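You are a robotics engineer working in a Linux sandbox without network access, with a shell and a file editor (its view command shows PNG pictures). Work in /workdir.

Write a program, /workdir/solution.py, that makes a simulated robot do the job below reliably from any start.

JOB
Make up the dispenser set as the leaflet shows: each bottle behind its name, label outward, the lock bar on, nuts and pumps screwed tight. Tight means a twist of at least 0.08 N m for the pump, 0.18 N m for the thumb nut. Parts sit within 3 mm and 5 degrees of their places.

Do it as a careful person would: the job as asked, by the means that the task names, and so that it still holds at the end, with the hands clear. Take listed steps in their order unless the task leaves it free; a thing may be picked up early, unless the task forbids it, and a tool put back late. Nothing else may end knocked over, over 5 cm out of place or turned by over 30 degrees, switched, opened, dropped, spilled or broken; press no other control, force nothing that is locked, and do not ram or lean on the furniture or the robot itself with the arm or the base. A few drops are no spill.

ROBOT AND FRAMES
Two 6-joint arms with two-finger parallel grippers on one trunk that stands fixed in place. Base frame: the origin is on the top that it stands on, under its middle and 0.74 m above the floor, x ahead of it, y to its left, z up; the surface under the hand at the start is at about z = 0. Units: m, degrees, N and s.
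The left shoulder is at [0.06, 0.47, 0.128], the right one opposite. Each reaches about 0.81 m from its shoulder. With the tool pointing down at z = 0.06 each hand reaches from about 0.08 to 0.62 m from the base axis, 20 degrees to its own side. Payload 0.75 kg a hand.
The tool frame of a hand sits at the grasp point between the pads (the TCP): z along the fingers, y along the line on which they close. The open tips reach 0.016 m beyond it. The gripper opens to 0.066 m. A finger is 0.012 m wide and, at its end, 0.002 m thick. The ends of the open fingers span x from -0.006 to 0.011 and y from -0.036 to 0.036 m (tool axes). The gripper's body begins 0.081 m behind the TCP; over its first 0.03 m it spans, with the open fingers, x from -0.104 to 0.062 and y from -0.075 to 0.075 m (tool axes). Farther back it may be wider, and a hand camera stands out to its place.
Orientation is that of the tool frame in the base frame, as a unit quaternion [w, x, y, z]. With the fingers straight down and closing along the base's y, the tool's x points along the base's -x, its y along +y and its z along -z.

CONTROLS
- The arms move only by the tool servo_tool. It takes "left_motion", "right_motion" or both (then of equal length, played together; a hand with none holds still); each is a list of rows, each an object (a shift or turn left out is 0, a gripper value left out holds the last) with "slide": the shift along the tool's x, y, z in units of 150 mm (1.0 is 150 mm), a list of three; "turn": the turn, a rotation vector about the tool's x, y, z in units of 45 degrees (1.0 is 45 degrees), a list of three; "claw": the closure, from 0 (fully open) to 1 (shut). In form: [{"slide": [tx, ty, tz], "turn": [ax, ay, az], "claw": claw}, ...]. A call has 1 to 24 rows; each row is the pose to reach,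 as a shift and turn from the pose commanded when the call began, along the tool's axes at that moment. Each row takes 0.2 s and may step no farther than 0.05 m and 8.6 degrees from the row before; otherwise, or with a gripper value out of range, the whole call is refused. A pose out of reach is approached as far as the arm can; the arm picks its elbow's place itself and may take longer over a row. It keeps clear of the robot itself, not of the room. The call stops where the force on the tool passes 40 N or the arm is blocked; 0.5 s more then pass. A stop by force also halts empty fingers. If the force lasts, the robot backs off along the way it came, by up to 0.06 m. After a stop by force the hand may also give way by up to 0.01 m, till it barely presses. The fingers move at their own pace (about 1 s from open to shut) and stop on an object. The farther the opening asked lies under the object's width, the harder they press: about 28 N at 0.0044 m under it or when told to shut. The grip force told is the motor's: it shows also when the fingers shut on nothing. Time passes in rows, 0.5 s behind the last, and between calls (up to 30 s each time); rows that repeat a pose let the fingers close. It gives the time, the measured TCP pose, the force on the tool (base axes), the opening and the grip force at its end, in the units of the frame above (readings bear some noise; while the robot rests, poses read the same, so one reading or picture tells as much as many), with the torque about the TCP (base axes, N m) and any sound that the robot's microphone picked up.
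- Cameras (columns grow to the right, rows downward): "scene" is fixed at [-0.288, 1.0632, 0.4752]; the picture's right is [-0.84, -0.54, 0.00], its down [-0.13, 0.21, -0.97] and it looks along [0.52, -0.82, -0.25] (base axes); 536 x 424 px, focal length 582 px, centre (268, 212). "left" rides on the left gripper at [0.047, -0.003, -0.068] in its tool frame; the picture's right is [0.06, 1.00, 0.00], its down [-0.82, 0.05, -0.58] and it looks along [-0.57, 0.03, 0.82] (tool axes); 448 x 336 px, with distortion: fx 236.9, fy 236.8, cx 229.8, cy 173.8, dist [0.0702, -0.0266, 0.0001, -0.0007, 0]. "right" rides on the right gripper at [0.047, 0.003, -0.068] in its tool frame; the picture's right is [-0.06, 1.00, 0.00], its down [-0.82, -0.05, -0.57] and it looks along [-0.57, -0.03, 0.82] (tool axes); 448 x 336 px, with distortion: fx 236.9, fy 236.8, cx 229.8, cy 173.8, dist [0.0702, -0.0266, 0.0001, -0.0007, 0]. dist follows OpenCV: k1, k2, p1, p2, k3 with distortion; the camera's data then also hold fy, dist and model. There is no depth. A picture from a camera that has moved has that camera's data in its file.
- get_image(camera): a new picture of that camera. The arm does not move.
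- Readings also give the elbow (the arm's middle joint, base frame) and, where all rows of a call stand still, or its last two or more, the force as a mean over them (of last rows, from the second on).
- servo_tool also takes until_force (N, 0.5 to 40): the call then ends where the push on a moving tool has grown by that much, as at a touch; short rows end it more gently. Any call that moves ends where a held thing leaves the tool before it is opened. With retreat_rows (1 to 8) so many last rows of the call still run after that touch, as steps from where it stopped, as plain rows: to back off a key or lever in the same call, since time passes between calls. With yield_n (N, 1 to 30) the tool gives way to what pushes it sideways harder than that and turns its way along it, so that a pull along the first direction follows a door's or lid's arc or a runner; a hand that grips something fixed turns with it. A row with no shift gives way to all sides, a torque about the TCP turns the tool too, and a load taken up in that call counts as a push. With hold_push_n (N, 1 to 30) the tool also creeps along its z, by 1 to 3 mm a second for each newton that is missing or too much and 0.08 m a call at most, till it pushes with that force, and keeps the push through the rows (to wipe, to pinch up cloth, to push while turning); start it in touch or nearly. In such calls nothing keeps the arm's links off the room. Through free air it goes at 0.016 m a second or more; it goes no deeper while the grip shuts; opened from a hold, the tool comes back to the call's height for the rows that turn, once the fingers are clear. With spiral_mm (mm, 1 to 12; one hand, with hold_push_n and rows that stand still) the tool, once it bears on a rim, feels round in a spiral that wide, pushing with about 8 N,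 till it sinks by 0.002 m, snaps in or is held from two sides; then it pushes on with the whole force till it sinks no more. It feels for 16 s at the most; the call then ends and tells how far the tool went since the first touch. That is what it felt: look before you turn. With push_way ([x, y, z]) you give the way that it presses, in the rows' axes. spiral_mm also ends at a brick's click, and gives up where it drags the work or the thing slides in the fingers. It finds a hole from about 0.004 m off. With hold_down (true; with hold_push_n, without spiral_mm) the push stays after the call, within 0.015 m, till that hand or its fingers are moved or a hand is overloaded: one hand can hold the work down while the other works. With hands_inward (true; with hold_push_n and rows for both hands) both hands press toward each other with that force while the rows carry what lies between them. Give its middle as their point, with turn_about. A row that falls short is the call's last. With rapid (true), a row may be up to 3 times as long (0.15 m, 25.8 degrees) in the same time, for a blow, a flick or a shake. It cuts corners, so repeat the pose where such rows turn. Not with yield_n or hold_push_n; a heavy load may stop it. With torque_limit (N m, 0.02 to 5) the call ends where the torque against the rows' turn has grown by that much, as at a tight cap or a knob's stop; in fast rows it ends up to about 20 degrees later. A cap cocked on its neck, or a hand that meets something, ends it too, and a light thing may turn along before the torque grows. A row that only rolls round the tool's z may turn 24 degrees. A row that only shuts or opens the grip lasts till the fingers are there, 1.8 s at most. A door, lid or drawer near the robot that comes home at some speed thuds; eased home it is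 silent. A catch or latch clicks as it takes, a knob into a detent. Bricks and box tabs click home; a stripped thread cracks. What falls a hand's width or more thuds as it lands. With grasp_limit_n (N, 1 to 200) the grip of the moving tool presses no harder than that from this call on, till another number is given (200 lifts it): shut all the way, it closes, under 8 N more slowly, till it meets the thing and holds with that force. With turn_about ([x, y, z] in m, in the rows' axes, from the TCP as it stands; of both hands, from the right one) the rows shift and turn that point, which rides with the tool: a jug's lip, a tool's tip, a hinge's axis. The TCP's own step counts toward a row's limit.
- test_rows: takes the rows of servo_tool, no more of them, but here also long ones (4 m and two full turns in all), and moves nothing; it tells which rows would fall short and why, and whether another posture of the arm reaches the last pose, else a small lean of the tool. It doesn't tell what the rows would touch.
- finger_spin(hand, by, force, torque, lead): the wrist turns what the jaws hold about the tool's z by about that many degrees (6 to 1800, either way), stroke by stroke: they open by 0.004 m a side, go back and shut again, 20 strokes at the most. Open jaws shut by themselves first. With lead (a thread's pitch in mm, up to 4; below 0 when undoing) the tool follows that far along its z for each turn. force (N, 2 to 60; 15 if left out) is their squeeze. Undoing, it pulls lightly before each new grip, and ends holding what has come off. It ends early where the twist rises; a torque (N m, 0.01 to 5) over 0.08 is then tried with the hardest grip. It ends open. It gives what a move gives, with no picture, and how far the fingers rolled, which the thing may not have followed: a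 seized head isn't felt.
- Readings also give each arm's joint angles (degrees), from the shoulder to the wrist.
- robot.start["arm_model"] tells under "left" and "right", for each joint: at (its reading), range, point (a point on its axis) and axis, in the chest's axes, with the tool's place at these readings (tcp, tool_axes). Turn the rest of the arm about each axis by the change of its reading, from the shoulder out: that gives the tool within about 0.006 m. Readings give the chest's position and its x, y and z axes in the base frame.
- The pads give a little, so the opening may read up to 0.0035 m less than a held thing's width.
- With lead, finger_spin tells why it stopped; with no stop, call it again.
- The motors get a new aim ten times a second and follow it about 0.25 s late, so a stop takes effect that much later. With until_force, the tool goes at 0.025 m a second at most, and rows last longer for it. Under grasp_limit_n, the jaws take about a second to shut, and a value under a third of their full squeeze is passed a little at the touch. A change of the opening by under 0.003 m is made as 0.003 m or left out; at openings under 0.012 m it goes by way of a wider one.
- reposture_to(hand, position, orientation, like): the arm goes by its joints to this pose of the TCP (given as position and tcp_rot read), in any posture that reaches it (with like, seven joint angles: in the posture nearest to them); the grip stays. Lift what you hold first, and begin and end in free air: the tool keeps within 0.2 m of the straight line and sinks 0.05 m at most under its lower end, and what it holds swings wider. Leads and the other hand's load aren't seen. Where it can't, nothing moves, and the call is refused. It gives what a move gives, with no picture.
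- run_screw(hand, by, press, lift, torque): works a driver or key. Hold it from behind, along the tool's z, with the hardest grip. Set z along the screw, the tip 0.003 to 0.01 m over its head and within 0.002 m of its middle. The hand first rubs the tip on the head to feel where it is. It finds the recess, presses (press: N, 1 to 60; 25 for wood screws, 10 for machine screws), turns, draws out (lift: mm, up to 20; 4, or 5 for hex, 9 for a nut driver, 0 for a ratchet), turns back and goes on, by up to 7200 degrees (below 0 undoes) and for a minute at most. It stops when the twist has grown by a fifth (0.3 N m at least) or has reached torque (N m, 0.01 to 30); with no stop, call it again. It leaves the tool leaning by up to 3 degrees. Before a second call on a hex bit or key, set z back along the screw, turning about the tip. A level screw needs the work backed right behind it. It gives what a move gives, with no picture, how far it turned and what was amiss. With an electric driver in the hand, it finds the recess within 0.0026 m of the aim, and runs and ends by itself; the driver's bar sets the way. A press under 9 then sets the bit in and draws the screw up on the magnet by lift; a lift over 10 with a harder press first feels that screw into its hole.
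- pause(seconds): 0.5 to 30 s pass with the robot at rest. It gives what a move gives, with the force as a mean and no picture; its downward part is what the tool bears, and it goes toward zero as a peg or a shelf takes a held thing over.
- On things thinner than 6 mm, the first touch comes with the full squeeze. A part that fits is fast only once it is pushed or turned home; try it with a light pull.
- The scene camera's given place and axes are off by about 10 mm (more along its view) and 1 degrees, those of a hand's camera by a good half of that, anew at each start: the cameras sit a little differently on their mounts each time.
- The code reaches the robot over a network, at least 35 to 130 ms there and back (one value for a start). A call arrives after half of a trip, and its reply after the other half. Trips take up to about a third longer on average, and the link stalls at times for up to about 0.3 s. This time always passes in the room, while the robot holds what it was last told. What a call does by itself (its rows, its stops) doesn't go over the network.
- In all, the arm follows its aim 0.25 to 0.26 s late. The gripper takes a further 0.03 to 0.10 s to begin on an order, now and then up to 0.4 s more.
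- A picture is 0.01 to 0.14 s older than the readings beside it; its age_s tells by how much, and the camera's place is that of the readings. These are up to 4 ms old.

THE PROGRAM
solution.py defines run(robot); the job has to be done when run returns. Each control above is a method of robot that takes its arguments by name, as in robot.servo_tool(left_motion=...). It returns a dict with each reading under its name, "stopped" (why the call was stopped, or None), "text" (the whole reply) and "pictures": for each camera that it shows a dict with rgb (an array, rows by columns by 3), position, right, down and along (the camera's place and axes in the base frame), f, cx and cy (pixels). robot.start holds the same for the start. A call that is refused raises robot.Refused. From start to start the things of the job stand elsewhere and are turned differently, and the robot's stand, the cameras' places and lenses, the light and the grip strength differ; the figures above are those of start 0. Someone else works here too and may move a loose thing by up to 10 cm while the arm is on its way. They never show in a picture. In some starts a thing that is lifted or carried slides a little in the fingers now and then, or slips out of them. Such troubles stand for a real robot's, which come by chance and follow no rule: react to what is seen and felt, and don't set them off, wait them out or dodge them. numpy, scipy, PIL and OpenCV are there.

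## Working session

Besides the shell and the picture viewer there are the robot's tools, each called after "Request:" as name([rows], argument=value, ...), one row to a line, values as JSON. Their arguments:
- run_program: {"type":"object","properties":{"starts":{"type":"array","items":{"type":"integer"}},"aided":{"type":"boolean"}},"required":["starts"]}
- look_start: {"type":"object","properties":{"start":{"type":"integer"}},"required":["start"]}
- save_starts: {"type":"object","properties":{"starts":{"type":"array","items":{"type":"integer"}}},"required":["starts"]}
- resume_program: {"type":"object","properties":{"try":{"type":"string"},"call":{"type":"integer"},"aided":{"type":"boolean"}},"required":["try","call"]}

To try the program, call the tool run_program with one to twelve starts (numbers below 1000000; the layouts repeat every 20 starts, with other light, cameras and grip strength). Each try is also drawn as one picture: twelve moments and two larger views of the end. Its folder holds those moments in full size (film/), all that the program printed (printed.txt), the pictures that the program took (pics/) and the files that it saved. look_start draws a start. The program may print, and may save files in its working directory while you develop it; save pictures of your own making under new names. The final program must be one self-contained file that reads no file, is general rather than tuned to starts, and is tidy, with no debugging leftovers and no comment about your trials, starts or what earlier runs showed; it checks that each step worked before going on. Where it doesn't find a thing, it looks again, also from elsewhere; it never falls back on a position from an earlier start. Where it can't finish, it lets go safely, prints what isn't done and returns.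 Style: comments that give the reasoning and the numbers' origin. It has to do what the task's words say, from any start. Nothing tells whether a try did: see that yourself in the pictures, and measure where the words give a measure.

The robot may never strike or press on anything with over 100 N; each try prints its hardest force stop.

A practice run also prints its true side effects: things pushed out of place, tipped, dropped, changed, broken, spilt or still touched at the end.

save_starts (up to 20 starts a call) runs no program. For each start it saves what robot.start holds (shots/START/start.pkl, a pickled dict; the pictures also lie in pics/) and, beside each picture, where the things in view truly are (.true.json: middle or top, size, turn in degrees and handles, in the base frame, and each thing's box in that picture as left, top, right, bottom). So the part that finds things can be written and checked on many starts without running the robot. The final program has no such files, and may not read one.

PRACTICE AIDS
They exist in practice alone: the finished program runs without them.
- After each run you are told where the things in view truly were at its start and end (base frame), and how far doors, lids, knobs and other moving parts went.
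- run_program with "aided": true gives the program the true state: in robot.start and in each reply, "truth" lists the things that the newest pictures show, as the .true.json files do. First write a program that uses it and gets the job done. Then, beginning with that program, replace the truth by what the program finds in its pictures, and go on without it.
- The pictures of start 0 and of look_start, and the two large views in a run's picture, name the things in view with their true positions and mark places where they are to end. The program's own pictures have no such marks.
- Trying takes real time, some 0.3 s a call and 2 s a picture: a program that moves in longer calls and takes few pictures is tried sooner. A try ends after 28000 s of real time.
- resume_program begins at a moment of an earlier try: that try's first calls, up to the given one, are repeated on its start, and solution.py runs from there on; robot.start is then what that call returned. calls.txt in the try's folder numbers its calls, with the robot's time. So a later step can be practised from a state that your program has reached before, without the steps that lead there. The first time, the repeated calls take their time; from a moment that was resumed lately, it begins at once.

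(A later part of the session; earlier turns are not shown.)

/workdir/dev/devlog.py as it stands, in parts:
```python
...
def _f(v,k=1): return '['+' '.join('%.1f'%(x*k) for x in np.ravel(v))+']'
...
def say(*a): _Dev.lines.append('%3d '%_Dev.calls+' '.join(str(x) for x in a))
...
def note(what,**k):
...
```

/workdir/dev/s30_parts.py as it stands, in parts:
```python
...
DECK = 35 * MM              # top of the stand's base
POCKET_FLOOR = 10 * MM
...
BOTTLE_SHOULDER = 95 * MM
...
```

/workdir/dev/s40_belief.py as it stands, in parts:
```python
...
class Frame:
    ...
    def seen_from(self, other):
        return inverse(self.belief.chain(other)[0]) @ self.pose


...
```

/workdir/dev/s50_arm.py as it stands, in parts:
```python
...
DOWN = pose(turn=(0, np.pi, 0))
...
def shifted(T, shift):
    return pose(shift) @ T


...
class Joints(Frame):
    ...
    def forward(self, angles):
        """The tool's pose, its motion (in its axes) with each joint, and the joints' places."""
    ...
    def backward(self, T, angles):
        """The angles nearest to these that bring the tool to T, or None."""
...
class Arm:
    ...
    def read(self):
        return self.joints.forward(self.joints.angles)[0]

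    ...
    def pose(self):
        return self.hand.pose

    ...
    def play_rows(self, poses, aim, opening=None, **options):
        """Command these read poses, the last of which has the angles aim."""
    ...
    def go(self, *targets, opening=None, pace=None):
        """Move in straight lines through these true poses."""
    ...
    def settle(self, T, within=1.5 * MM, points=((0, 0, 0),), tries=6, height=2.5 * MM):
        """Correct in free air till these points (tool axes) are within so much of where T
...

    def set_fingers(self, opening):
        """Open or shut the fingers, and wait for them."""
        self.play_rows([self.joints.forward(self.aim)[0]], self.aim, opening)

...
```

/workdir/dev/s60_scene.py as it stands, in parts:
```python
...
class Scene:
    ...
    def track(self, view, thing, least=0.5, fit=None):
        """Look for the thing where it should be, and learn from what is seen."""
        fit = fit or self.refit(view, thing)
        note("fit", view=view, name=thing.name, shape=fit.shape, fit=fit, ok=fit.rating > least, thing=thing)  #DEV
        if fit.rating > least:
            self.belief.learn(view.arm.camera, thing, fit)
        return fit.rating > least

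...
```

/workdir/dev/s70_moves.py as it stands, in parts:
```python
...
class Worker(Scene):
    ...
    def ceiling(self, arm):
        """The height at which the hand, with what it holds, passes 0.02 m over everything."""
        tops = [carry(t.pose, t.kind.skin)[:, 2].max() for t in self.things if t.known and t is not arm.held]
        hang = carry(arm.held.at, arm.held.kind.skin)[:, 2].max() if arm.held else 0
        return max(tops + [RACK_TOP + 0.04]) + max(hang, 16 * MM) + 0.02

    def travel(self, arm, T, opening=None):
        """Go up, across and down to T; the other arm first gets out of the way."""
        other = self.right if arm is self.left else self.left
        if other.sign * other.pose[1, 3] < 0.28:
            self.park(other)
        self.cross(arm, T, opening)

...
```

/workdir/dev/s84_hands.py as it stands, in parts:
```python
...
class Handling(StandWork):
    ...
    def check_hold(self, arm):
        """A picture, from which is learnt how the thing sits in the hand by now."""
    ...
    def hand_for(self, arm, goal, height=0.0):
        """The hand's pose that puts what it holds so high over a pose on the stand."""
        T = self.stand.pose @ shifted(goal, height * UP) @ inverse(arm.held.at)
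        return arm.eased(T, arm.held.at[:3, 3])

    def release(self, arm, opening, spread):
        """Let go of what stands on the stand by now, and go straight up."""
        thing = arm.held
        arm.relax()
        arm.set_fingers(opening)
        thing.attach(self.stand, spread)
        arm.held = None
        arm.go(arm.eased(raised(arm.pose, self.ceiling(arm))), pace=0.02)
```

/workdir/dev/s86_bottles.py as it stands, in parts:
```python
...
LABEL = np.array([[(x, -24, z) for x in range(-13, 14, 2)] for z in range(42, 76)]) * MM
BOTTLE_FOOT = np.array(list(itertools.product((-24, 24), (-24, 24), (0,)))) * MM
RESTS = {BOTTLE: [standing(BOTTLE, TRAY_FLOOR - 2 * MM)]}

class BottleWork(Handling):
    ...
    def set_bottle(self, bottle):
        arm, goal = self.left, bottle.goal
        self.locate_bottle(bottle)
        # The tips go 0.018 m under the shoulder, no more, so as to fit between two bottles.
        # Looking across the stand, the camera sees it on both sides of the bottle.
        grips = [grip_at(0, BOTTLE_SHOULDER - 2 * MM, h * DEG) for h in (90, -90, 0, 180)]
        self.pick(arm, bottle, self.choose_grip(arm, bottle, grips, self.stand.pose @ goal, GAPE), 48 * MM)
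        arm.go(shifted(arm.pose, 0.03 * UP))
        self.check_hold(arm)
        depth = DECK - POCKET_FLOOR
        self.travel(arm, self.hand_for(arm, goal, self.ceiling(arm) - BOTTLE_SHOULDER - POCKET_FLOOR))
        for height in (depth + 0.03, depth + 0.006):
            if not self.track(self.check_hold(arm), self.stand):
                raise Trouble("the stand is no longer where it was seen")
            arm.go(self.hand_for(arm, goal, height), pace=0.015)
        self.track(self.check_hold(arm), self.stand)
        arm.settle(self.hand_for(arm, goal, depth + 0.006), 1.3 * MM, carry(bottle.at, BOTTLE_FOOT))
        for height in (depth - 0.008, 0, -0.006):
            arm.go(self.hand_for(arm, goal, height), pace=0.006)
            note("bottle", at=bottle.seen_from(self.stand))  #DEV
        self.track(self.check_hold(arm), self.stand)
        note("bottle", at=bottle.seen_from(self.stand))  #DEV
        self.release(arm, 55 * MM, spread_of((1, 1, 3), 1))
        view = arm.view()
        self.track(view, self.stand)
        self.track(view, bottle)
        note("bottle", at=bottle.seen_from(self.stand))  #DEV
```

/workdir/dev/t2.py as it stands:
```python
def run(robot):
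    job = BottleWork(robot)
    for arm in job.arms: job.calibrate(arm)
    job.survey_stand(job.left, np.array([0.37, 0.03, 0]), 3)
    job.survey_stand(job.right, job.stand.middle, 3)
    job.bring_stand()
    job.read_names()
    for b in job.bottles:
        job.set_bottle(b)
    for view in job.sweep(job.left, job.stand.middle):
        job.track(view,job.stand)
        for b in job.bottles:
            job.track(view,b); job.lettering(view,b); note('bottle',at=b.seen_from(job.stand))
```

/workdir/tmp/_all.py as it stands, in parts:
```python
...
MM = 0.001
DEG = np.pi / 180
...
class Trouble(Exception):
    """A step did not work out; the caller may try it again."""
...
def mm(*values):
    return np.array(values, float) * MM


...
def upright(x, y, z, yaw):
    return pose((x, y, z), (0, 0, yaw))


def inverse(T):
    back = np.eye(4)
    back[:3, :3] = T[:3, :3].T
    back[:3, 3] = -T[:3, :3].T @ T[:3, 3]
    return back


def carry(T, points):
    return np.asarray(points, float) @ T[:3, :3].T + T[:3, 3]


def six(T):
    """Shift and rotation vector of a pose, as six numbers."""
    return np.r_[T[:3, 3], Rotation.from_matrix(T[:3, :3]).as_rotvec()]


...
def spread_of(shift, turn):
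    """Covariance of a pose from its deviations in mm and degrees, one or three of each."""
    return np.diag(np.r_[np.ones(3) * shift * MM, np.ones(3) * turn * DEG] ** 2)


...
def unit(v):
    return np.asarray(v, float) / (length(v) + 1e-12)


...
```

```bash
cd /workdir && grep 'PECK\|Err\|Troub' runs/015_start9/dev.txt; grep hold runs/015_start9/dev.txt | head -30 | tr '\n' ' ' | sed "s/hold {'steady'://g; s/'slid'://g"
```

```text
 53 PECK before (0, 0) True [-65.9 -0.1 39.0][0.0 -0.0 -0.1]
 56 PECK   after [-66.0 1.0 35.0][0.3 0.0 0.0] [-66.1 1.2 34.9][0.4 0.1 0.0] seen [-66.5 2.9 35.1][0.6 0.2 0.1] [0.0 -0.2 0.4 0.5 -0.2 -0.0]
 59 PECK before (0, 0) True [-65.7 0.1 41.0][0.3 0.1 -0.1]
 62 PECK   after [-66.0 0.5 36.5][0.4 0.2 -0.1] [-66.0 1.5 35.0][0.5 0.2 0.2] seen [-65.9 2.9 35.1][0.6 0.2 0.2] [0.0 0.0 0.2 0.5 -0.0 0.0]
 68 PECK before (0, -1.5) True [-65.9 -2.2 38.7][-0.2 0.1 0.0]
 71 PECK   after [-65.7 -2.5 29.0][-0.2 0.1 0.0] [-65.7 -2.1 28.5][-0.1 0.1 0.0] seen [-65.5 -1.3 28.2][-0.2 0.1 0.1] [-0.2 -0.1 0.4 0.5 -0.1 -0.1]
 78 PECK before (1.5, 0) True [-64.3 0.6 39.1][0.1 0.0 0.5]
 81 PECK   after [-64.3 -0.8 33.8][-0.1 0.1 -0.0] [-64.4 -0.7 33.5][0.2 0.1 0.0] seen [-64.4 0.6 33.9][0.4 0.2 0.0] [0.1 0.5 0.3 0.4 -0.3 -0.2]
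 89 PECK before (-1.5, 0) False [-68.5 0.3 37.4][0.0 0.3 -0.4]
 92 PECK   after [-66.9 -0.3 34.4][0.1 -0.2 0.2] [-66.7 -0.1 34.2][0.4 -0.2 0.2] seen [-66.9 1.2 34.3][0.4 -0.1 0.4] [-0.4 0.5 0.2 0.7 -0.0 -0.1]
100 PECK before (0, 1.5) True [-65.7 1.9 37.7][-0.0 -0.0 0.0]
103 PECK   after [-66.1 3.7 35.1][0.7 0.1 -0.1] [-66.2 4.0 34.9][1.1 0.2 0.1] seen [-66.1 5.5 35.0][1.0 0.2 0.0] [0.0 -0.0 0.6 0.6 -0.5 -0.2]
109 PECK before (0, -3) True [-65.6 -2.5 41.0][0.3 0.1 -0.1]
112 PECK   after [-65.2 -2.6 33.4][0.3 0.1 -0.0] [-65.6 -1.8 31.3][0.5 0.1 -0.0] seen [-65.7 -0.1 31.6][0.8 0.2 0.1] [-0.3 -0.1 0.5 0.5 -0.3 -0.1]
118 PECK before (3, 0) True [-63.2 -0.1 39.8][0.1 0.1 0.0]
121 PECK   after [-64.0 1.7 35.2][0.4 0.2 -0.0] [-64.1 1.9 35.0][0.8 0.3 -0.1] seen [-64.1 3.3 35.1][0.8 0.4 -0.1] [-0.0 0.6 0.3 0.4 -0.2 -0.1]
125 PECK before (-3, 0) True [-68.6 0.1 37.0][-0.1 0.2 0.2]
128 PECK   after [-68.3 0.2 35.7][0.4 0.1 -0.1] [-68.5 1.1 35.3][0.5 0.1 -0.1] seen [-68.4 2.0 35.5][0.1 0.2 -0.1] [-0.2 0.4 0.4 0.6 -0.2 -0.2]
136 PECK before (0, 3) False [-66.0 2.1 37.3][-0.1 -0.1 -0.0]
139 PECK   after [-66.8 4.4 35.6][0.3 0.3 0.2] [-66.9 4.3 35.5][0.3 0.3 0.2] seen [-66.9 5.8 35.3][0.2 0.3 0.3] [0.1 0.1 -0.2 0.4 0.1 0.1]
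144 PECK before (2, 2) True [-63.5 2.5 38.8][0.1 0.1 -0.0]
147 PECK   after [-63.2 2.5 35.0][0.1 0.1 -0.0] [-64.1 4.1 34.8][0.5 0.2 -0.0] seen [-64.3 5.6 35.0][0.5 0.3 0.1] [-0.0 -0.0 -0.1 0.3 0.1 0.0]
152 PECK before (-2, -2) True [-67.5 -1.7 39.6][0.2 0.0 -0.1]
155 PECK   after [-68.2 -0.4 35.7][0.4 0.1 -0.2] [-68.4 0.7 35.1][0.7 0.1 0.3] seen [-69.3 1.6 35.0][-0.1 0.5 1.0] [-0.3 0.1 -0.2 0.4 0.1 -0.1]
 48  0.5294,  0.5326}  56  0.538,  0.5332}  58  0.5321,  0.5285}  62  0.5438,  0.5335}  64  0.524,  0.5381}  71  0.5426,  0.5419}  73  0.5348,  0.5356}  81  0.5411,  0.5446}  83  0.5409,  0.5305}  92  0.5328,  0.5252}  94  0.5171,  0.5215} 103  0.5206,  0.5387} 105  0.526,  0.5401} 112  0.5323,  0.5393} 114  0.5352,  0.5374} 121  0.5096,  0.5105} 123  0.5337,  0.5312} 128  0.5387,  0.546} 130  0.553,  0.5494} 139  0.5459,  0.551} 141  0.543,  0.5626} 147  0.546,  0.5347} 149  0.553,  0.5469} 155  0.5208,  0.5659} 
```

```bash
cd /workdir && python3 - <<'E'
s=open('dev/s50_arm.py').read()
s=s.replace('''    def set_fingers(self''','''    def stir(self, radii, sink, twist=0.0):
        """Circle three times about the commanded pose, the radius going from one value to
        the other, while sinking by so much; twist is a rocking about the upright."""
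        start, s = self.joints.forward(self.aim)[0], np.arange(1, 23) / 22
        radius = np.interp(s, (0, 0.1, 0.95, 1), (0, *radii, 0))
        ways = np.c_[radius * np.cos(6 * np.pi * s), radius * np.sin(6 * np.pi * s), -sink * s]
        poses = [shifted(start @ pose(turn=(0, 0, twist * np.sin(10 * np.pi * t))), way) for t, way in zip(s, ways)]
        reply = self.play_rows(poses + poses[-1:], self.joints.backward(poses[-1], self.aim))
        if reply["halted"]:
            raise Trouble(f"the {self.side} arm was stopped: {reply['halted'][:80]}")

    def set_fingers(self''')
open('dev/s50_arm.py','w').write(s)
E
cat > dev/e3.py <<'E'
def resume(job):
    arm=job.left; b=arm.held; goal=b.goal=shifted(b.goal,mm(0,0,2)); depth=DECK-POCKET_FLOOR
    arm.adrift=False; arm.grasp=arm.opening; arm.sag[:]=0
    at=lambda: _f(b.seen_from(job.stand)[:3,3],1000)+_f(six(inverse(goal)@b.seen_from(job.stand))[3:]/DEG)
    for R in (6,9):
      for off in ((0,0),(0,0),(0,-3),(3,0),(-3,0),(0,3),(2,2),(-2,-2)):
        g=shifted(goal,mm(*off,0))
        arm.go(job.hand_for(arm,g,depth+0.004),pace=0.006)
        job.track(job.check_hold(arm),job.stand)
        ok=arm.settle(job.hand_for(arm,g,depth+0.004),1.2*MM,carry(b.at,[(0,0,0)]),4)
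        a0=at()
        arm.go(job.hand_for(arm,g,depth-0.003),pace=0.002); a1=at()
        arm.stir((R*MM,R*MM/2),0.006)
        job.track(job.check_hold(arm),job.stand)
        say('PECK',R,off,a0,a1,'seen',at(),_f(six(DOWN@b.at)[3:]/DEG))
E
python3 build.py dev/e3.py 012_start9 46
```

```text
1616 lines
```

Request:
resume_program(try="012_start9", call=46)

```text
start 9: the program ran to its end; ended at 288 s after 129 calls; force stops 0; side effects: soap shampoo is still touched; picture: runs/016_start9/film.png
truly, at the start (base frame, m): dispenser stand middle [0.37, 0.033, 0.064], turned -177.0 degrees; shampoo bottle middle [0.343, 0.361, 0.068], turned -100.0 degrees; conditioner bottle middle [0.441, 0.343, 0.068], turned -100.0 degrees; body wash bottle middle [0.244, 0.379, 0.068], turned -100.0 degrees; lock bar middle [0.375, -0.118, 0.024], turned -6.0 degrees; pump middle [0.275, -0.198, 0.074], turned -96.0 degrees; pump middle [0.347, -0.188, 0.074], turned -63.0 degrees; pump middle [0.444, -0.215, 0.074], turned -96.0 degrees; thumb nut middle [0.377, 0.268, 0.016], turned -10.0 degrees; blue bottle tray middle [0.337, 0.326, 0.007], turned -100.0 degrees; blue pump tray middle [0.371, -0.162, 0.047], turned -96.0 degrees; dispenser leaflet middle [0.689, -0.02, 0.133], turned -88.0 degrees
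truly, at the end (base frame, m): dispenser stand middle [0.224, -0.004, 0.064], turned -170.0 degrees; shampoo bottle middle [0.293, 0.008, 0.098], turned -169.0 degrees; conditioner bottle middle [0.441, 0.343, 0.068], turned -100.0 degrees; body wash bottle middle [0.244, 0.379, 0.068], turned -100.0 degrees; lock bar middle [0.375, -0.118, 0.024], turned -6.0 degrees; pump middle [0.275, -0.198, 0.074], turned -96.0 degrees; pump middle [0.347, -0.188, 0.074], turned -63.0 degrees; pump middle [0.444, -0.215, 0.074], turned -96.0 degrees; thumb nut middle [0.377, 0.268, 0.016], turned -10.0 degrees; blue pump tray middle [0.371, -0.162, 0.047], turned -96.0 degrees; blue bottle tray middle [0.337, 0.326, 0.007], turned -100.0 degrees; dispenser leaflet middle [0.689, -0.02, 0.133], turned -88.0 degrees
```

```bash
cd /workdir && grep 'PECK\|Err\|Troub' runs/016_start9/dev.txt
```

```text
 55 PECK 6 (0, 0) [-65.0 0.5 40.7][0.2 -0.2 0.1] [-65.4 1.8 35.1][0.4 -0.0 -0.2] seen [-65.9 -0.2 26.8][-0.5 -0.1 -0.1] [-0.2 1.1 -89.7]
 61 PECK 6 (0, 0) [-66.7 -0.1 40.9][0.1 0.1 -0.1] [-66.5 0.5 35.4][0.4 0.0 0.1] seen [-65.1 -0.2 22.8][-0.4 -0.1 0.5] [-0.1 1.0 -89.5]
 67 PECK 6 (0, -3) [-65.2 -3.1 39.9][0.0 0.0 -0.1] [-65.5 -2.5 33.4][0.2 0.0 -0.2] seen [-65.5 -0.8 23.8][0.4 -0.2 0.3] [0.2 0.6 -89.4]
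 75 PECK 6 (3, 0) [-64.0 -0.2 39.9][0.1 0.2 0.2] [-61.9 0.8 35.5][0.2 -0.2 -0.2] seen [-61.9 1.0 34.9][-0.4 -0.4 -0.4] [-0.8 1.2 -89.5]
 83 PECK 6 (-3, 0) [-69.2 -0.4 39.1][0.0 0.1 -0.0] [-69.4 0.9 35.4][0.4 0.1 -0.0] seen [-71.3 3.9 35.0][0.0 0.8 0.4] [-1.3 2.3 -88.9]
 92 PECK 6 (0, 3) [-66.8 3.6 40.8][0.0 -0.0 0.1] [-66.6 4.4 35.1][0.4 0.1 0.1] seen [-63.0 6.8 35.3][0.9 0.2 -0.8] [-1.1 2.2 -89.0]
101 PECK 6 (2, 2) [-63.2 1.7 39.3][-0.3 -0.1 -0.1] [-63.9 3.8 35.6][0.4 0.2 -0.1] seen [-64.7 6.3 34.8][1.4 0.2 -0.3] [-0.9 1.6 -89.1]
109 PECK 6 (-2, -2) [-68.8 -1.8 38.3][0.1 0.1 -0.1] [-69.1 -0.7 35.2][0.3 0.1 -0.1] seen [-69.1 1.1 35.4][0.0 0.2 -0.4] [-1.8 2.4 -89.5]
118 PECK 9 (0, 0) [-67.1 0.6 39.5][0.1 -0.1 0.1] [-66.8 1.6 35.5][0.4 0.0 0.2] seen [-65.1 -0.6 26.2][-1.2 0.0 -0.2] [-2.7 3.2 -89.7]
127 PECK 9 (0, 0) [-66.4 1.0 39.3][0.2 0.3 0.1] [-67.3 1.7 35.7][0.4 0.2 -0.5] seen [-66.0 -0.0 27.4][-0.5 -0.2 -0.0] [-3.0 3.3 -89.5]
133 PECK 9 (0, -3) [-66.1 -3.0 38.3][-0.1 0.1 -0.0] [-65.8 -2.4 31.4][0.2 -0.0 -0.1] seen [-65.4 1.5 33.9][2.3 -0.1 0.2] [-1.5 1.7 -89.5]
141 PECK 9 (3, 0) [-64.0 0.0 41.1][0.3 -0.0 -0.0] [-64.7 1.2 35.5][0.2 0.3 0.2] seen [-65.6 14.1 33.7][7.8 0.4 0.9] [4.0 -3.9 -89.2]
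150 PECK 9 (-3, 0) [-68.6 -0.4 40.5][-0.1 -0.0 0.1] [-68.9 0.9 35.9][0.5 0.1 -0.1] seen [-66.5 0.0 27.8][-0.0 -0.0 -0.3] [3.9 -3.6 -89.0]
158 PECK 9 (0, 3) [-65.6 3.3 39.1][0.3 -0.3 0.0] [-65.5 3.0 35.3][0.1 0.0 -0.0] seen [-65.6 18.4 34.0][9.1 0.1 -0.0] [10.5 -10.7 -89.0]
167 PECK 9 (2, 2) [-63.7 2.8 35.9][0.4 0.2 0.0] [-63.7 2.7 38.1][0.5 0.2 -0.1] seen [-62.0 7.6 36.0][1.0 -0.1 -0.6] [10.3 -10.7 -89.3]
175 PECK 9 (-2, -2) [-68.0 -1.4 37.6][0.1 -0.1 0.1] [-69.4 -1.6 36.1][0.4 0.2 -0.1] seen [-70.2 3.3 35.9][1.8 0.6 0.5] [10.5 -11.0 -89.2]
```

```bash
cd /workdir && python3 - <<'E'
s=open('dev/s84_hands.py').read()
a=s.index("    def release(")
s=s[:a]+'''    def measure(self, arm, goal):
        """Look, and tell how far the held thing is from a pose on the stand (stand axes)."""
        if not self.track(self.check_hold(arm), self.stand):
            raise Trouble("the stand is no longer where it was seen")
        off = arm.held.seen_from(self.stand)[:3, 3] - goal[:3, 3]
        note("measure", off=off * 1000, turn=six(arm.held.seen_from(self.stand) @ inverse(goal))[3:] / DEG)  #DEV
        return off

    def enter(self, arm, goal, rim, bevel):
        """Get the held thing past a rim that lies so far over its goal. It will not slide
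        on the flat, but off a bevel it does when stirred. So it is set down, and lifted
        again with a better aim unless it has landed within the bevel's width."""
        # On touching, the soft arm splays outward by about 1 mm.
        splay = unit((self.stand.pose @ goal)[:2, 3] - arm.joints.shoulder[:2])
        allowance = -1 * MM * splay @ self.stand.pose[:2, :3]
        for attempt in range(10):
            aim = shifted(goal, allowance * (1, 1, 0))
            arm.go(self.hand_for(arm, aim, rim + 5 * MM), pace=0.008)
            self.measure(arm, goal)
            arm.settle(self.hand_for(arm, aim, rim + 4 * MM), 1 * MM, arm.held.at[None, :3, 3], 5)
            arm.go(self.hand_for(arm, aim, rim - 5 * MM), pace=0.002)
            off = landing = self.measure(arm, goal)
            if off[2] > rim - 4 * MM and np.abs(off[:2]).max() < bevel:
                arm.stir((6 * MM, 3 * MM), 6 * MM)
                off = self.measure(arm, goal)
            if off[2] < rim - 4 * MM and np.abs(off[:2]).max() < 2.5 * MM:
                return
            allowance = np.clip(allowance - 0.6 * landing, -4 * MM, 4 * MM)
        raise Trouble(f"the {arm.held.name} does not go in")

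'''+s[a:]
open('dev/s84_hands.py','w').write(s)
s=open('dev/s86_bottles.py').read()
a=s.index("        depth = DECK - POCKET_FLOOR\n")
s=s[:a]+'''        self.travel(arm, self.hand_for(arm, goal, self.ceiling(arm) - BOTTLE_SHOULDER - POCKET_FLOOR))
        self.measure(arm, goal)
        self.enter(arm, goal, DECK - POCKET_FLOOR, 2.2 * MM)
        arm.go(self.hand_for(arm, goal, -4 * MM), pace=0.004)
        for _ in range(3):
            if self.measure(arm, goal)[2] < 2.5 * MM:
                break
            arm.stir((3 * MM, 2 * MM), 4 * MM)
        self.release(arm, 55 * MM, spread_of((1, 1, 3), 1))
        view = arm.view()
        self.track(view, self.stand)
        self.track(view, bottle)
        note("bottle", at=bottle.seen_from(self.stand))  #DEV
'''
s=s.replace("BOTTLE_FOOT = np.array(list(itertools.product((-24, 24), (-24, 24), (0,)))) * MM\n","")
open('dev/s86_bottles.py','w').write(s)
E
python3 build.py dev/t2.py
```

```text
1628 lines
```

Request:
run_program(starts=[9,19,1])

```text
start 9: the program ran to its end; ended at 208 s after 137 calls; force stops 0; side effects: none; picture: runs/017_start9/film.png
truly, at the start (base frame, m): dispenser stand middle [0.37, 0.033, 0.064], turned -177.0 degrees; shampoo bottle middle [0.343, 0.361, 0.068], turned -100.0 degrees; conditioner bottle middle [0.441, 0.343, 0.068], turned -100.0 degrees; body wash bottle middle [0.244, 0.379, 0.068], turned -100.0 degrees; lock bar middle [0.375, -0.118, 0.024], turned -6.0 degrees; pump middle [0.275, -0.198, 0.074], turned -96.0 degrees; pump middle [0.347, -0.188, 0.074], turned -63.0 degrees; pump middle [0.444, -0.215, 0.074], turned -96.0 degrees; thumb nut middle [0.377, 0.268, 0.016], turned -10.0 degrees; blue bottle tray middle [0.337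, 0.326, 0.007], turned -100.0 degrees; blue pump tray middle [0.371, -0.162, 0.047], turned -96.0 degrees; dispenser leaflet middle [0.689, -0.02, 0.133], turned -88.0 degrees
truly, at the end (base frame, m): dispenser stand middle [0.223, -0.002, 0.064], turned -169.0 degrees; shampoo bottle middle [0.288, 0.01, 0.074], turned -169.0 degrees; conditioner bottle middle [0.223, -0.003, 0.074], turned -169.0 degrees; body wash bottle middle [0.158, -0.015, 0.074], turned -169.0 degrees; lock bar middle [0.375, -0.118, 0.024], turned -6.0 degrees; pump middle [0.275, -0.198, 0.074], turned -96.0 degrees; pump middle [0.347, -0.188, 0.074], turned -63.0 degrees; pump middle [0.444, -0.215, 0.074], turned -96.0 degrees; thumb nut middle [0.279, 0.286, 0.016], turned -10.0 degrees; thumb nut middle [0.377, 0.268, 0.016], turned -10.0 degrees; blue pump tray middle [0.371, -0.162, 0.047], turned -96.0 degrees; blue bottle tray middle [0.337, 0.326, 0.007], turned -100.0 degrees

start 19: the program ran to its end; ended at 275 s after 162 calls; force stops 0; side effects: none; picture: runs/017_start19/film.png
truly, at the start (base frame, m): dispenser stand middle [0.417, 0.026, 0.064], turned 96.0 degrees; shampoo bottle middle [0.352, 0.341, 0.068], turned -87.0 degrees; conditioner bottle middle [0.452, 0.346, 0.068], turned -87.0 degrees; body wash bottle middle [0.252, 0.337, 0.068], turned -87.0 degrees; lock bar middle [0.368, -0.25, 0.024], turned 6.0 degrees; pump middle [0.285, -0.348, 0.074], turned -84.0 degrees; pump middle [0.37, -0.34, 0.074], turned -84.0 degrees; pump middle [0.455, -0.332, 0.074], turned -84.0 degrees; thumb nut middle [0.306, 0.254, 0.016], turned 3.0 degrees; thumb nut middle [0.406, 0.259, 0.016], turned 3.0 degrees; blue pump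 tray middle [0.372, -0.294, 0.047], turned -84.0 degrees; blue bottle tray middle [0.354, 0.306, 0.007], turned -87.0 degrees; dispenser leaflet middle [0.691, -0.048, 0.133], turned -100.0 degrees
truly, at the end (base frame, m): dispenser stand middle [0.204, -0.008, 0.064], turned 11.0 degrees; shampoo bottle middle [0.141, -0.021, 0.074], turned 11.0 degrees; conditioner bottle middle [0.205, -0.008, 0.074], turned 10.0 degrees; body wash bottle middle [0.27, 0.006, 0.074], turned 11.0 degrees; lock bar middle [0.368, -0.25, 0.024], turned 6.0 degrees; pump middle [0.285, -0.348, 0.074], turned -84.0 degrees; pump middle [0.37, -0.34, 0.074], turned -84.0 degrees; pump middle [0.455, -0.332, 0.074], turned -84.0 degrees; thumb nut middle [0.306, 0.254, 0.016], turned 3.0 degrees; thumb nut middle [0.406, 0.259, 0.016], turned 3.0 degrees; blue pump tray middle [0.372, -0.294, 0.047], turned -84.0 degrees; blue bottle tray middle [0.354, 0.306, 0.007], turned -87.0 degrees

start 1: the program ran to its end; ended at 304 s after 182 calls; force stops 0; side effects: none; picture: runs/017_start1/film.png
truly, at the start (base frame, m): dispenser stand middle [0.319, 0.011, 0.064], turned -6.0 degrees; shampoo bottle middle [0.38, 0.36, 0.068], turned -92.0 degrees; conditioner bottle middle [0.48, 0.356, 0.068], turned -92.0 degrees; body wash bottle middle [0.28, 0.364, 0.068], turned -92.0 degrees; lock bar middle [0.377, -0.172, 0.024], turned -8.0 degrees; pump middle [0.274, -0.249, 0.074], turned -98.0 degrees; pump middle [0.358, -0.26, 0.074], turned -98.0 degrees; pump middle [0.443, -0.271, 0.074], turned -98.0 degrees; thumb nut middle [0.327, 0.277, 0.016], turned -2.0 degrees; thumb nut middle [0.427, 0.273, 0.016], turned -2.0 degrees; blue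 pump tray middle [0.371, -0.216, 0.047], turned -98.0 degrees; blue bottle tray middle [0.379, 0.325, 0.007], turned -92.0 degrees; dispenser leaflet middle [0.684, 0.057, 0.133], turned -91.0 degrees
truly, at the end (base frame, m): dispenser stand middle [0.217, 0.0, 0.064], turned 11.0 degrees; shampoo bottle middle [0.151, -0.012, 0.074], turned 10.0 degrees; conditioner bottle middle [0.217, -0.001, 0.074], turned 11.0 degrees; body wash bottle middle [0.282, 0.012, 0.074], turned 11.0 degrees; lock bar middle [0.377, -0.172, 0.024], turned -8.0 degrees; pump middle [0.274, -0.249, 0.074], turned -98.0 degrees; pump middle [0.358, -0.26, 0.074], turned -98.0 degrees; pump middle [0.443, -0.271, 0.074], turned -98.0 degrees; thumb nut middle [0.327, 0.277, 0.016], turned -2.0 degrees; thumb nut middle [0.427, 0.273, 0.016], turned -2.0 degrees; blue pump tray middle [0.371, -0.216, 0.047], turned -98.0 degrees
```

```bash
cd /workdir && for d in runs/017_*; do echo $d; grep 'measure\|Err\|roub\|bottle {\|letter\|BAD\|REFUSED\|real' $d/dev.txt | cut -c1-150 | python3 -c "
import sys,re
for l in sys.stdin: print(re.sub(r'-?\d+\.\d\d+',lambda m:'%.1f'%float(m[0]) if 'measure' in l else m[0][:5],l).replace(\"'\",'').rstrip())"; done
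```

```text
runs/017_start1
 50 lettering {name: shampoo bottle, faces: {0: 0.0, 270: 0.262}}
 64 measure {off: [-0.6, 2.9, 144.6], turn: [0.6, -0.2, -0.6]}
 66 measure {off: [-0.7, 2.9, 27.7], turn: [-0.2, -0.1, -0.0]}
 72 measure {off: [-0.1, 0.5, 20.5], turn: [-0.3, -0.2, -0.1]}
 74 measure {off: [-0.6, -0.8, 0.8], turn: [-0.6, -0.0, -0.0]}
 78 bottle {at: [-66.6 -1.0 10.6] yaw -0.1 tilt 0.6}
 80 lettering {name: conditioner bottle, faces: {0: 0.005, 270: 0.206}}
 95 measure {off: [1.8, 2.1, 144.6], turn: [-0.1, 0.1, -0.3]}
 97 measure {off: [-2.2, 1.0, 25.2], turn: [-0.7, 3.0, -0.5]}
104 measure {off: [3.1, 0.9, 23.4], turn: [0.3, -1.8, 0.8]}
106 measure {off: [-6.8, 0.7, 25.7], turn: [-0.0, 2.1, -0.7]}
110 measure {off: [-1.4, -0.1, 21.5], turn: [-0.1, -0.6, 0.1]}
112 measure {off: [-2.7, 0.1, 11.4], turn: [0.3, -0.6, 0.2]}
114 measure {off: [-4.6, 0.6, 24.7], turn: [0.5, 0.3, -0.8]}
120 measure {off: [0.2, -0.0, 22.4], turn: [-0.4, -0.1, -0.0]}
122 measure {off: [3.2, 0.9, 23.1], turn: [-0.2, -1.8, 0.6]}
124 measure {off: [-2.6, 2.0, 29.5], turn: [0.1, -0.0, -0.1]}
128 measure {off: [-1.9, -0.5, 24.6], turn: [-0.5, 0.7, 0.3]}
130 measure {off: [-1.6, 0.6, 13.5], turn: [0.1, 1.1, 0.5]}
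132 measure {off: [-2.1, -0.2, 1.3], turn: [-0.4, 0.6, 0.1]}
136 bottle {at: [-0.6 -0.1 13.0] yaw 0.5 tilt 0.4}
138 lettering {name: body wash bottle, faces: {0: -0.00, 270: 0.225}}
149 measure {off: [1.5, 4.4, 143.5], turn: [-1.3, 0.3, -0.6]}
151 measure {off: [1.0, 2.6, 27.4], turn: [0.9, 0.1, -0.3]}
157 measure {off: [-0.2, 1.0, 22.0], turn: [0.4, -0.1, -0.6]}
159 measure {off: [-1.5, 1.4, 15.8], turn: [0.5, 0.1, -0.8]}
161 measure {off: [-0.9, -1.7, 3.6], turn: [-0.8, -0.2, -0.3]}
163 measure {off: [-0.9, -2.2, 3.4], turn: [-0.9, -0.2, 0.1]}
165 measure {off: [-0.8, -2.5, 2.9], turn: [-1.0, -0.2, 0.2]}
170 bottle {at: [65.6 -2.2 12.8] yaw 0.4 tilt 0.5}
172 lettering {name: shampoo bottle, faces: {180: 0.011, 270: 0.004}}
172 bottle {at: [-66.1 -0.7 10.9] yaw -0.0 tilt 0.2}
172 lettering {name: conditioner bottle, faces: {180: -0.00}}
172 bottle {at: [-0.3 0.2 12.9] yaw 0.4 tilt 0.4}
172 lettering {name: body wash bottle, faces: {180: 0.0}}
172 bottle {at: [65.7 -1.7 12.6] yaw 0.5 tilt 0.5}
174 lettering {name: shampoo bottle, faces: {180: -0.00}}
174 bottle {at: [-66.4 -0.7 11.1] yaw -0.1 tilt 0.2}
174 lettering {name: conditioner bottle, faces: {90: -0.00, 180: 0.0}}
174 bottle {at: [-0.0 0.1 12.5] yaw 0.5 tilt 0.4}
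174 lettering {name: body wash bottle, faces: {180: 0.006}}
174 bottle {at: [65.9 -1.5 12.4] yaw 0.5 tilt 0.4}
176 lettering {name: shampoo bottle, faces: {180: 0.008}}
176 bottle {at: [-66.6 -0.7 11.2] yaw -0.2 tilt 0.1}
176 lettering {name: conditioner bottle, faces: {180: 0.0}}
176 bottle {at: [-0.0 0.2 12.4] yaw 0.5 tilt 0.4}
176 lettering {name: body wash bottle, faces: {180: 0.0, 270: -0.00}}
176 bottle {at: [66.0 -1.0 12.2] yaw 0.6 tilt 0.3}
178 lettering {name: shampoo bottle, faces: {270: -0.00}}
178 bottle {at: [-66.4 -0.4 11.7] yaw -0.2 tilt 0.1}
178 lettering {name: conditioner bottle, faces: {}}
178 bottle {at: [-0.0 0.2 12.3] yaw 0.4 tilt 0.5}
178 lettering {name: body wash bottle, faces: {}}
178 bottle {at: [66.1 -1.1 12.1] yaw 0.5 tilt 0.3}
180 lettering {name: shampoo bottle, faces: {180: 0.0}}
180 bottle {at: [-66.5 -0.3 11.8] yaw -0.2 tilt 0.1}
180 lettering {name: conditioner bottle, faces: {180: 0.002}}
180 bottle {at: [-0.0 0.1 12.4] yaw 0.5 tilt 0.5}
180 lettering {name: body wash bottle, faces: {90: -0.0, 180: 0.0}}
180 bottle {at: [65.9 -0.8 12.2] yaw 0.5 tilt 0.2}
182 lettering {name: shampoo bottle, faces: {180: 0.001}}
182 bottle {at: [-66.5 -0.3 11.7] yaw -0.1 tilt 0.0}
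182 lettering {name: conditioner bottle, faces: {180: 0.002, 270: 0.0}}
182 bottle {at: [-0.0 0.1 12.4] yaw 0.5 tilt 0.4}
182 lettering {name: body wash bottle, faces: {180: 0.0, 270: 0.06}}
182 bottle {at: [65.9 -0.8 12.2] yaw 0.5 tilt 0.2}
182 real 191 cpu 32
runs/017_start19
 24 trouble {text: the right arm was stopped: right hand out of reach, approached as far as the arm can}
 50 lettering {name: shampoo bottle, faces: {180: 0.298, 270: -0.00}}
 65 measure {off: [-2.0, 0.6, 145.9], turn: [1.1, -0.1, 0.3]}
 67 measure {off: [-1.3, 3.4, 25.1], turn: [1.5, -0.3, -0.9]}
 72 measure {off: [0.5, 0.9, 19.7], turn: [-0.6, 0.1, 0.2]}
 74 measure {off: [0.7, 0.2, 2.7], turn: [-0.7, 0.2, -0.1]}
 76 measure {off: [0.8, 0.1, 1.6], turn: [-0.6, 0.1, -0.2]}
 80 bottle {at: [-65.8 -0.8 10.5] yaw -0.2 tilt 0.5}
 82 lettering {name: conditioner bottle, faces: {0: 0.001, 270: 0.259}}
 97 measure {off: [-0.6, 1.2, 146.5], turn: [0.4, -0.1, -0.2]}
 99 measure {off: [-1.6, 2.2, 25.6], turn: [0.5, -0.2, 0.6]}
104 measure {off: [0.2, -0.1, 20.6], turn: [-0.1, -0.1, 0.1]}
106 measure {off: [0.0, 0.1, 2.6], turn: [-0.3, -0.1, -0.4]}
108 measure {off: [-0.4, 0.1, 2.5], turn: [-0.5, 0.1, -0.5]}
110 measure {off: [-0.4, -0.0, 2.3], turn: [0.7, 0.1, -0.3]}
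114    l BAD stand r0.48 m0.63 n615 c0.00 s27 [209.0 -10.4 0.8] yaw 10.9 tilt 0.3
114 bottle {at: [-0.6 -0.3 12.4] yaw -0.5 tilt 0.8}
116 lettering {name: body wash bottle, faces: {270: 0.256}}
129 measure {off: [3.6, 1.1, 141.3], turn: [-0.9, -0.8, 0.2]}
131 measure {off: [-0.1, 3.8, 25.1], turn: [0.4, -0.0, 0.3]}
136 measure {off: [2.9, -1.5, 24.9], turn: [0.4, -0.7, -0.0]}
138 measure {off: [0.6, 1.7, 25.0], turn: [0.4, -0.4, 0.2]}
142 measure {off: [-0.7, 0.5, 21.7], turn: [-0.3, -0.2, -0.0]}
144 measure {off: [-0.5, 0.1, 17.8], turn: [-1.7, -0.3, 0.1]}
146 measure {off: [0.5, 0.1, 1.1], turn: [-0.1, -0.2, -0.1]}
150    l BAD stand r0.49 m0.49 n379 c0.00 s2 [209.8 -9.8 -0.5] yaw 10.6 tilt 0.1
150 bottle {at: [66.6 0.8 10.8] yaw -0.0 tilt 0.7}
152 lettering {name: shampoo bottle, faces: {180: 0.002, 270: 0.003}}
152 bottle {at: [-65.4 -0.8 10.6] yaw -0.1 tilt 0.3}
152 lettering {name: conditioner bottle, faces: {180: -0.00}}
152 bottle {at: [-0.2 0.5 12.3] yaw -0.5 tilt 0.7}
152 lettering {name: body wash bottle, faces: {180: 0.0}}
152 bottle {at: [66.7 1.0 11.2] yaw -0.1 tilt 0.6}
154 lettering {name: shampoo bottle, faces: {180: 0.0}}
154 bottle {at: [-65.7 -0.8 10.9] yaw -0.1 tilt 0.3}
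154 lettering {name: conditioner bottle, faces: {90: 0.002, 180: 0.002}}
154 bottle {at: [-0.0 0.4 11.9] yaw -0.4 tilt 0.7}
154 lettering {name: body wash bottle, faces: {180: 0.0}}
154 bottle {at: [66.7 1.1 11.3] yaw -0.2 tilt 0.6}
156 lettering {name: shampoo bottle, faces: {90: -0.01, 180: 0.011}}
156 bottle {at: [-65.8 -0.8 11.1] yaw -0.1 tilt 0.2}
156 lettering {name: conditioner bottle, faces: {180: 0.0}}
156 bottle {at: [0.2 0.6 11.5] yaw -0.5 tilt 0.7}
156 lettering {name: body wash bottle, faces: {180: 0.0, 270: -0.00}}
156 bottle {at: [66.8 1.2 11.2] yaw -0.2 tilt 0.6}
158 lettering {name: shampoo bottle, faces: {270: -0.00}}
158 bottle {at: [-65.7 -0.6 11.3] yaw -0.2 tilt 0.3}
158 lettering {name: conditioner bottle, faces: {}}
158 bottle {at: [0.2 0.4 11.5] yaw -0.6 tilt 0.7}
158 lettering {name: body wash bottle, faces: {}}
158 bottle {at: [66.8 1.0 11.3] yaw -0.3 tilt 0.5}
160 lettering {name: shampoo bottle, faces: {180: 0.0}}
160 bottle {at: [-65.7 -0.5 11.2] yaw -0.2 tilt 0.3}
160 lettering {name: conditioner bottle, faces: {180: 0.0}}
160 bottle {at: [0.2 0.3 11.7] yaw -0.6 tilt 0.7}
160 lettering {name: body wash bottle, faces: {90: -0.0, 180: 0.0}}
160 bottle {at: [66.6 1.0 11.3] yaw -0.3 tilt 0.6}
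162 lettering {name: shampoo bottle, faces: {180: 0.005}}
162 bottle {at: [-65.6 -0.5 11.2] yaw -0.1 tilt 0.3}
162 lettering {name: conditioner bottle, faces: {180: 0.0, 270: -0.00}}
162 bottle {at: [0.2 0.3 11.7] yaw -0.6 tilt 0.6}
162 lettering {name: body wash bottle, faces: {180: 0.001, 270: 0.048}}
162 bottle {at: [66.6 1.0 11.3] yaw -0.3 tilt 0.5}
162 real 170 cpu 28
runs/017_start9
 32 lettering {name: shampoo bottle, faces: {180: 0.276, 270: 0.004}}
 45 measure {off: [-0.3, -2.2, 145.5], turn: [1.4, 0.5, 0.8]}
 47 measure {off: [0.3, -3.2, 25.5], turn: [-0.6, 0.2, -0.2]}
 52 measure {off: [0.5, 4.2, 25.0], turn: [0.7, -0.1, 0.2]}
 54 measure {off: [0.1, -1.8, 24.5], turn: [-0.2, 0.0, 0.1]}
 60 measure {off: [-0.2, -0.8, 20.0], turn: [0.6, 0.1, 0.0]}
 62 measure {off: [-0.2, -0.1, 2.6], turn: [0.3, 0.0, 0.0]}
 64 measure {off: [-0.3, 0.1, 1.6], turn: [-0.1, 0.1, 0.2]}
 68 bottle {at: [-66.2 1.2 11.2] yaw 0.4 tilt 1.4}
 70 lettering {name: conditioner bottle, faces: {0: 0.012, 270: 0.227}}
 85 measure {off: [-0.1, 1.3, 145.7], turn: [0.0, -0.3, -0.1]}
 87 measure {off: [0.3, -1.2, 27.0], turn: [-0.0, 0.0, 0.1]}
 89 measure {off: [0.1, -0.7, 20.9], turn: [0.3, 0.1, -0.2]}
 91 measure {off: [-0.1, -0.9, 1.7], turn: [-1.2, -0.1, -1.2]}
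 95 bottle {at: [-0.2 -0.9 10.9] yaw -0.2 tilt 0.9}
 97 lettering {name: body wash bottle, faces: {0: -0.00, 270: 0.243}}
111 measure {off: [-2.1, 1.9, 144.8], turn: [-0.3, -0.3, 0.0]}
113 measure {off: [-1.2, -1.4, 24.8], turn: [-0.1, 0.1, -0.1]}
119 measure {off: [0.3, 0.4, 20.0], turn: [0.2, 0.2, -0.0]}
121 measure {off: [0.4, -0.1, 1.9], turn: [-0.4, -0.1, -0.3]}
125 bottle {at: [65.5 -0.2 11.3] yaw -0.8 tilt 0.6}
127 lettering {name: shampoo bottle, faces: {}}
127 bottle {at: [-66.4 1.4 11.7] yaw 0.4 tilt 1.2}
127 lettering {name: conditioner bottle, faces: {0: 0.031}}
127 bottle {at: [-0.4 -0.7 11.4] yaw -0.3 tilt 0.8}
127 lettering {name: body wash bottle, faces: {0: 0.115, 90: 0.007}}
127 bottle {at: [65.3 -0.4 11.0] yaw -0.7 tilt 0.6}
129 lettering {name: shampoo bottle, faces: {0: 0.307}}
129 bottle {at: [-66.6 1.5 11.6] yaw 0.4 tilt 0.9}
129 lettering {name: conditioner bottle, faces: {0: 0.256, 270: 0.002}}
129 bottle {at: [-0.3 -0.6 11.7] yaw -0.3 tilt 0.7}
129 lettering {name: body wash bottle, faces: {0: 0.256}}
129 bottle {at: [65.5 -0.4 11.2] yaw -0.8 tilt 0.5}
131 lettering {name: shampoo bottle, faces: {0: 0.259, 90: -0.00}}
131 bottle {at: [-66.8 1.5 11.6] yaw 0.4 tilt 0.8}
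131 lettering {name: conditioner bottle, faces: {0: 0.194}}
131 bottle {at: [-0.3 -0.5 11.6] yaw -0.2 tilt 0.8}
131 lettering {name: body wash bottle, faces: {0: 0.207}}
131 bottle {at: [65.4 -0.4 11.1] yaw -0.7 tilt 0.5}
133 lettering {name: shampoo bottle, faces: {}}
133 bottle {at: [-66.9 1.5 11.6] yaw 0.4 tilt 0.7}
133 lettering {name: conditioner bottle, faces: {}}
133 bottle {at: [-0.3 -0.4 11.6] yaw -0.2 tilt 0.7}
133 lettering {name: body wash bottle, faces: {90: 0.009}}
133 bottle {at: [65.4 -0.4 11.3] yaw -0.7 tilt 0.5}
135 lettering {name: shampoo bottle, faces: {0: 0.307, 270: 0.003}}
135 bottle {at: [-66.6 1.1 11.7] yaw 0.2 tilt 0.5}
135 lettering {name: conditioner bottle, faces: {0: 0.214}}
135 bottle {at: [-0.3 -0.3 11.7] yaw -0.2 tilt 0.7}
135 lettering {name: body wash bottle, faces: {0: 0.165}}
135 bottle {at: [65.4 -0.4 11.4] yaw -0.7 tilt 0.5}
137 lettering {name: shampoo bottle, faces: {0: 0.284, 90: 0.032}}
137 bottle {at: [-66.6 1.1 11.6] yaw 0.2 tilt 0.5}
137 lettering {name: conditioner bottle, faces: {0: 0.256, 90: -0.00}}
137 bottle {at: [-0.3 -0.3 11.7] yaw -0.2 tilt 0.7}
137 lettering {name: body wash bottle, faces: {0: 0.282}}
137 bottle {at: [65.4 -0.4 11.3] yaw -0.6 tilt 0.5}
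137 real 134 cpu 24
```

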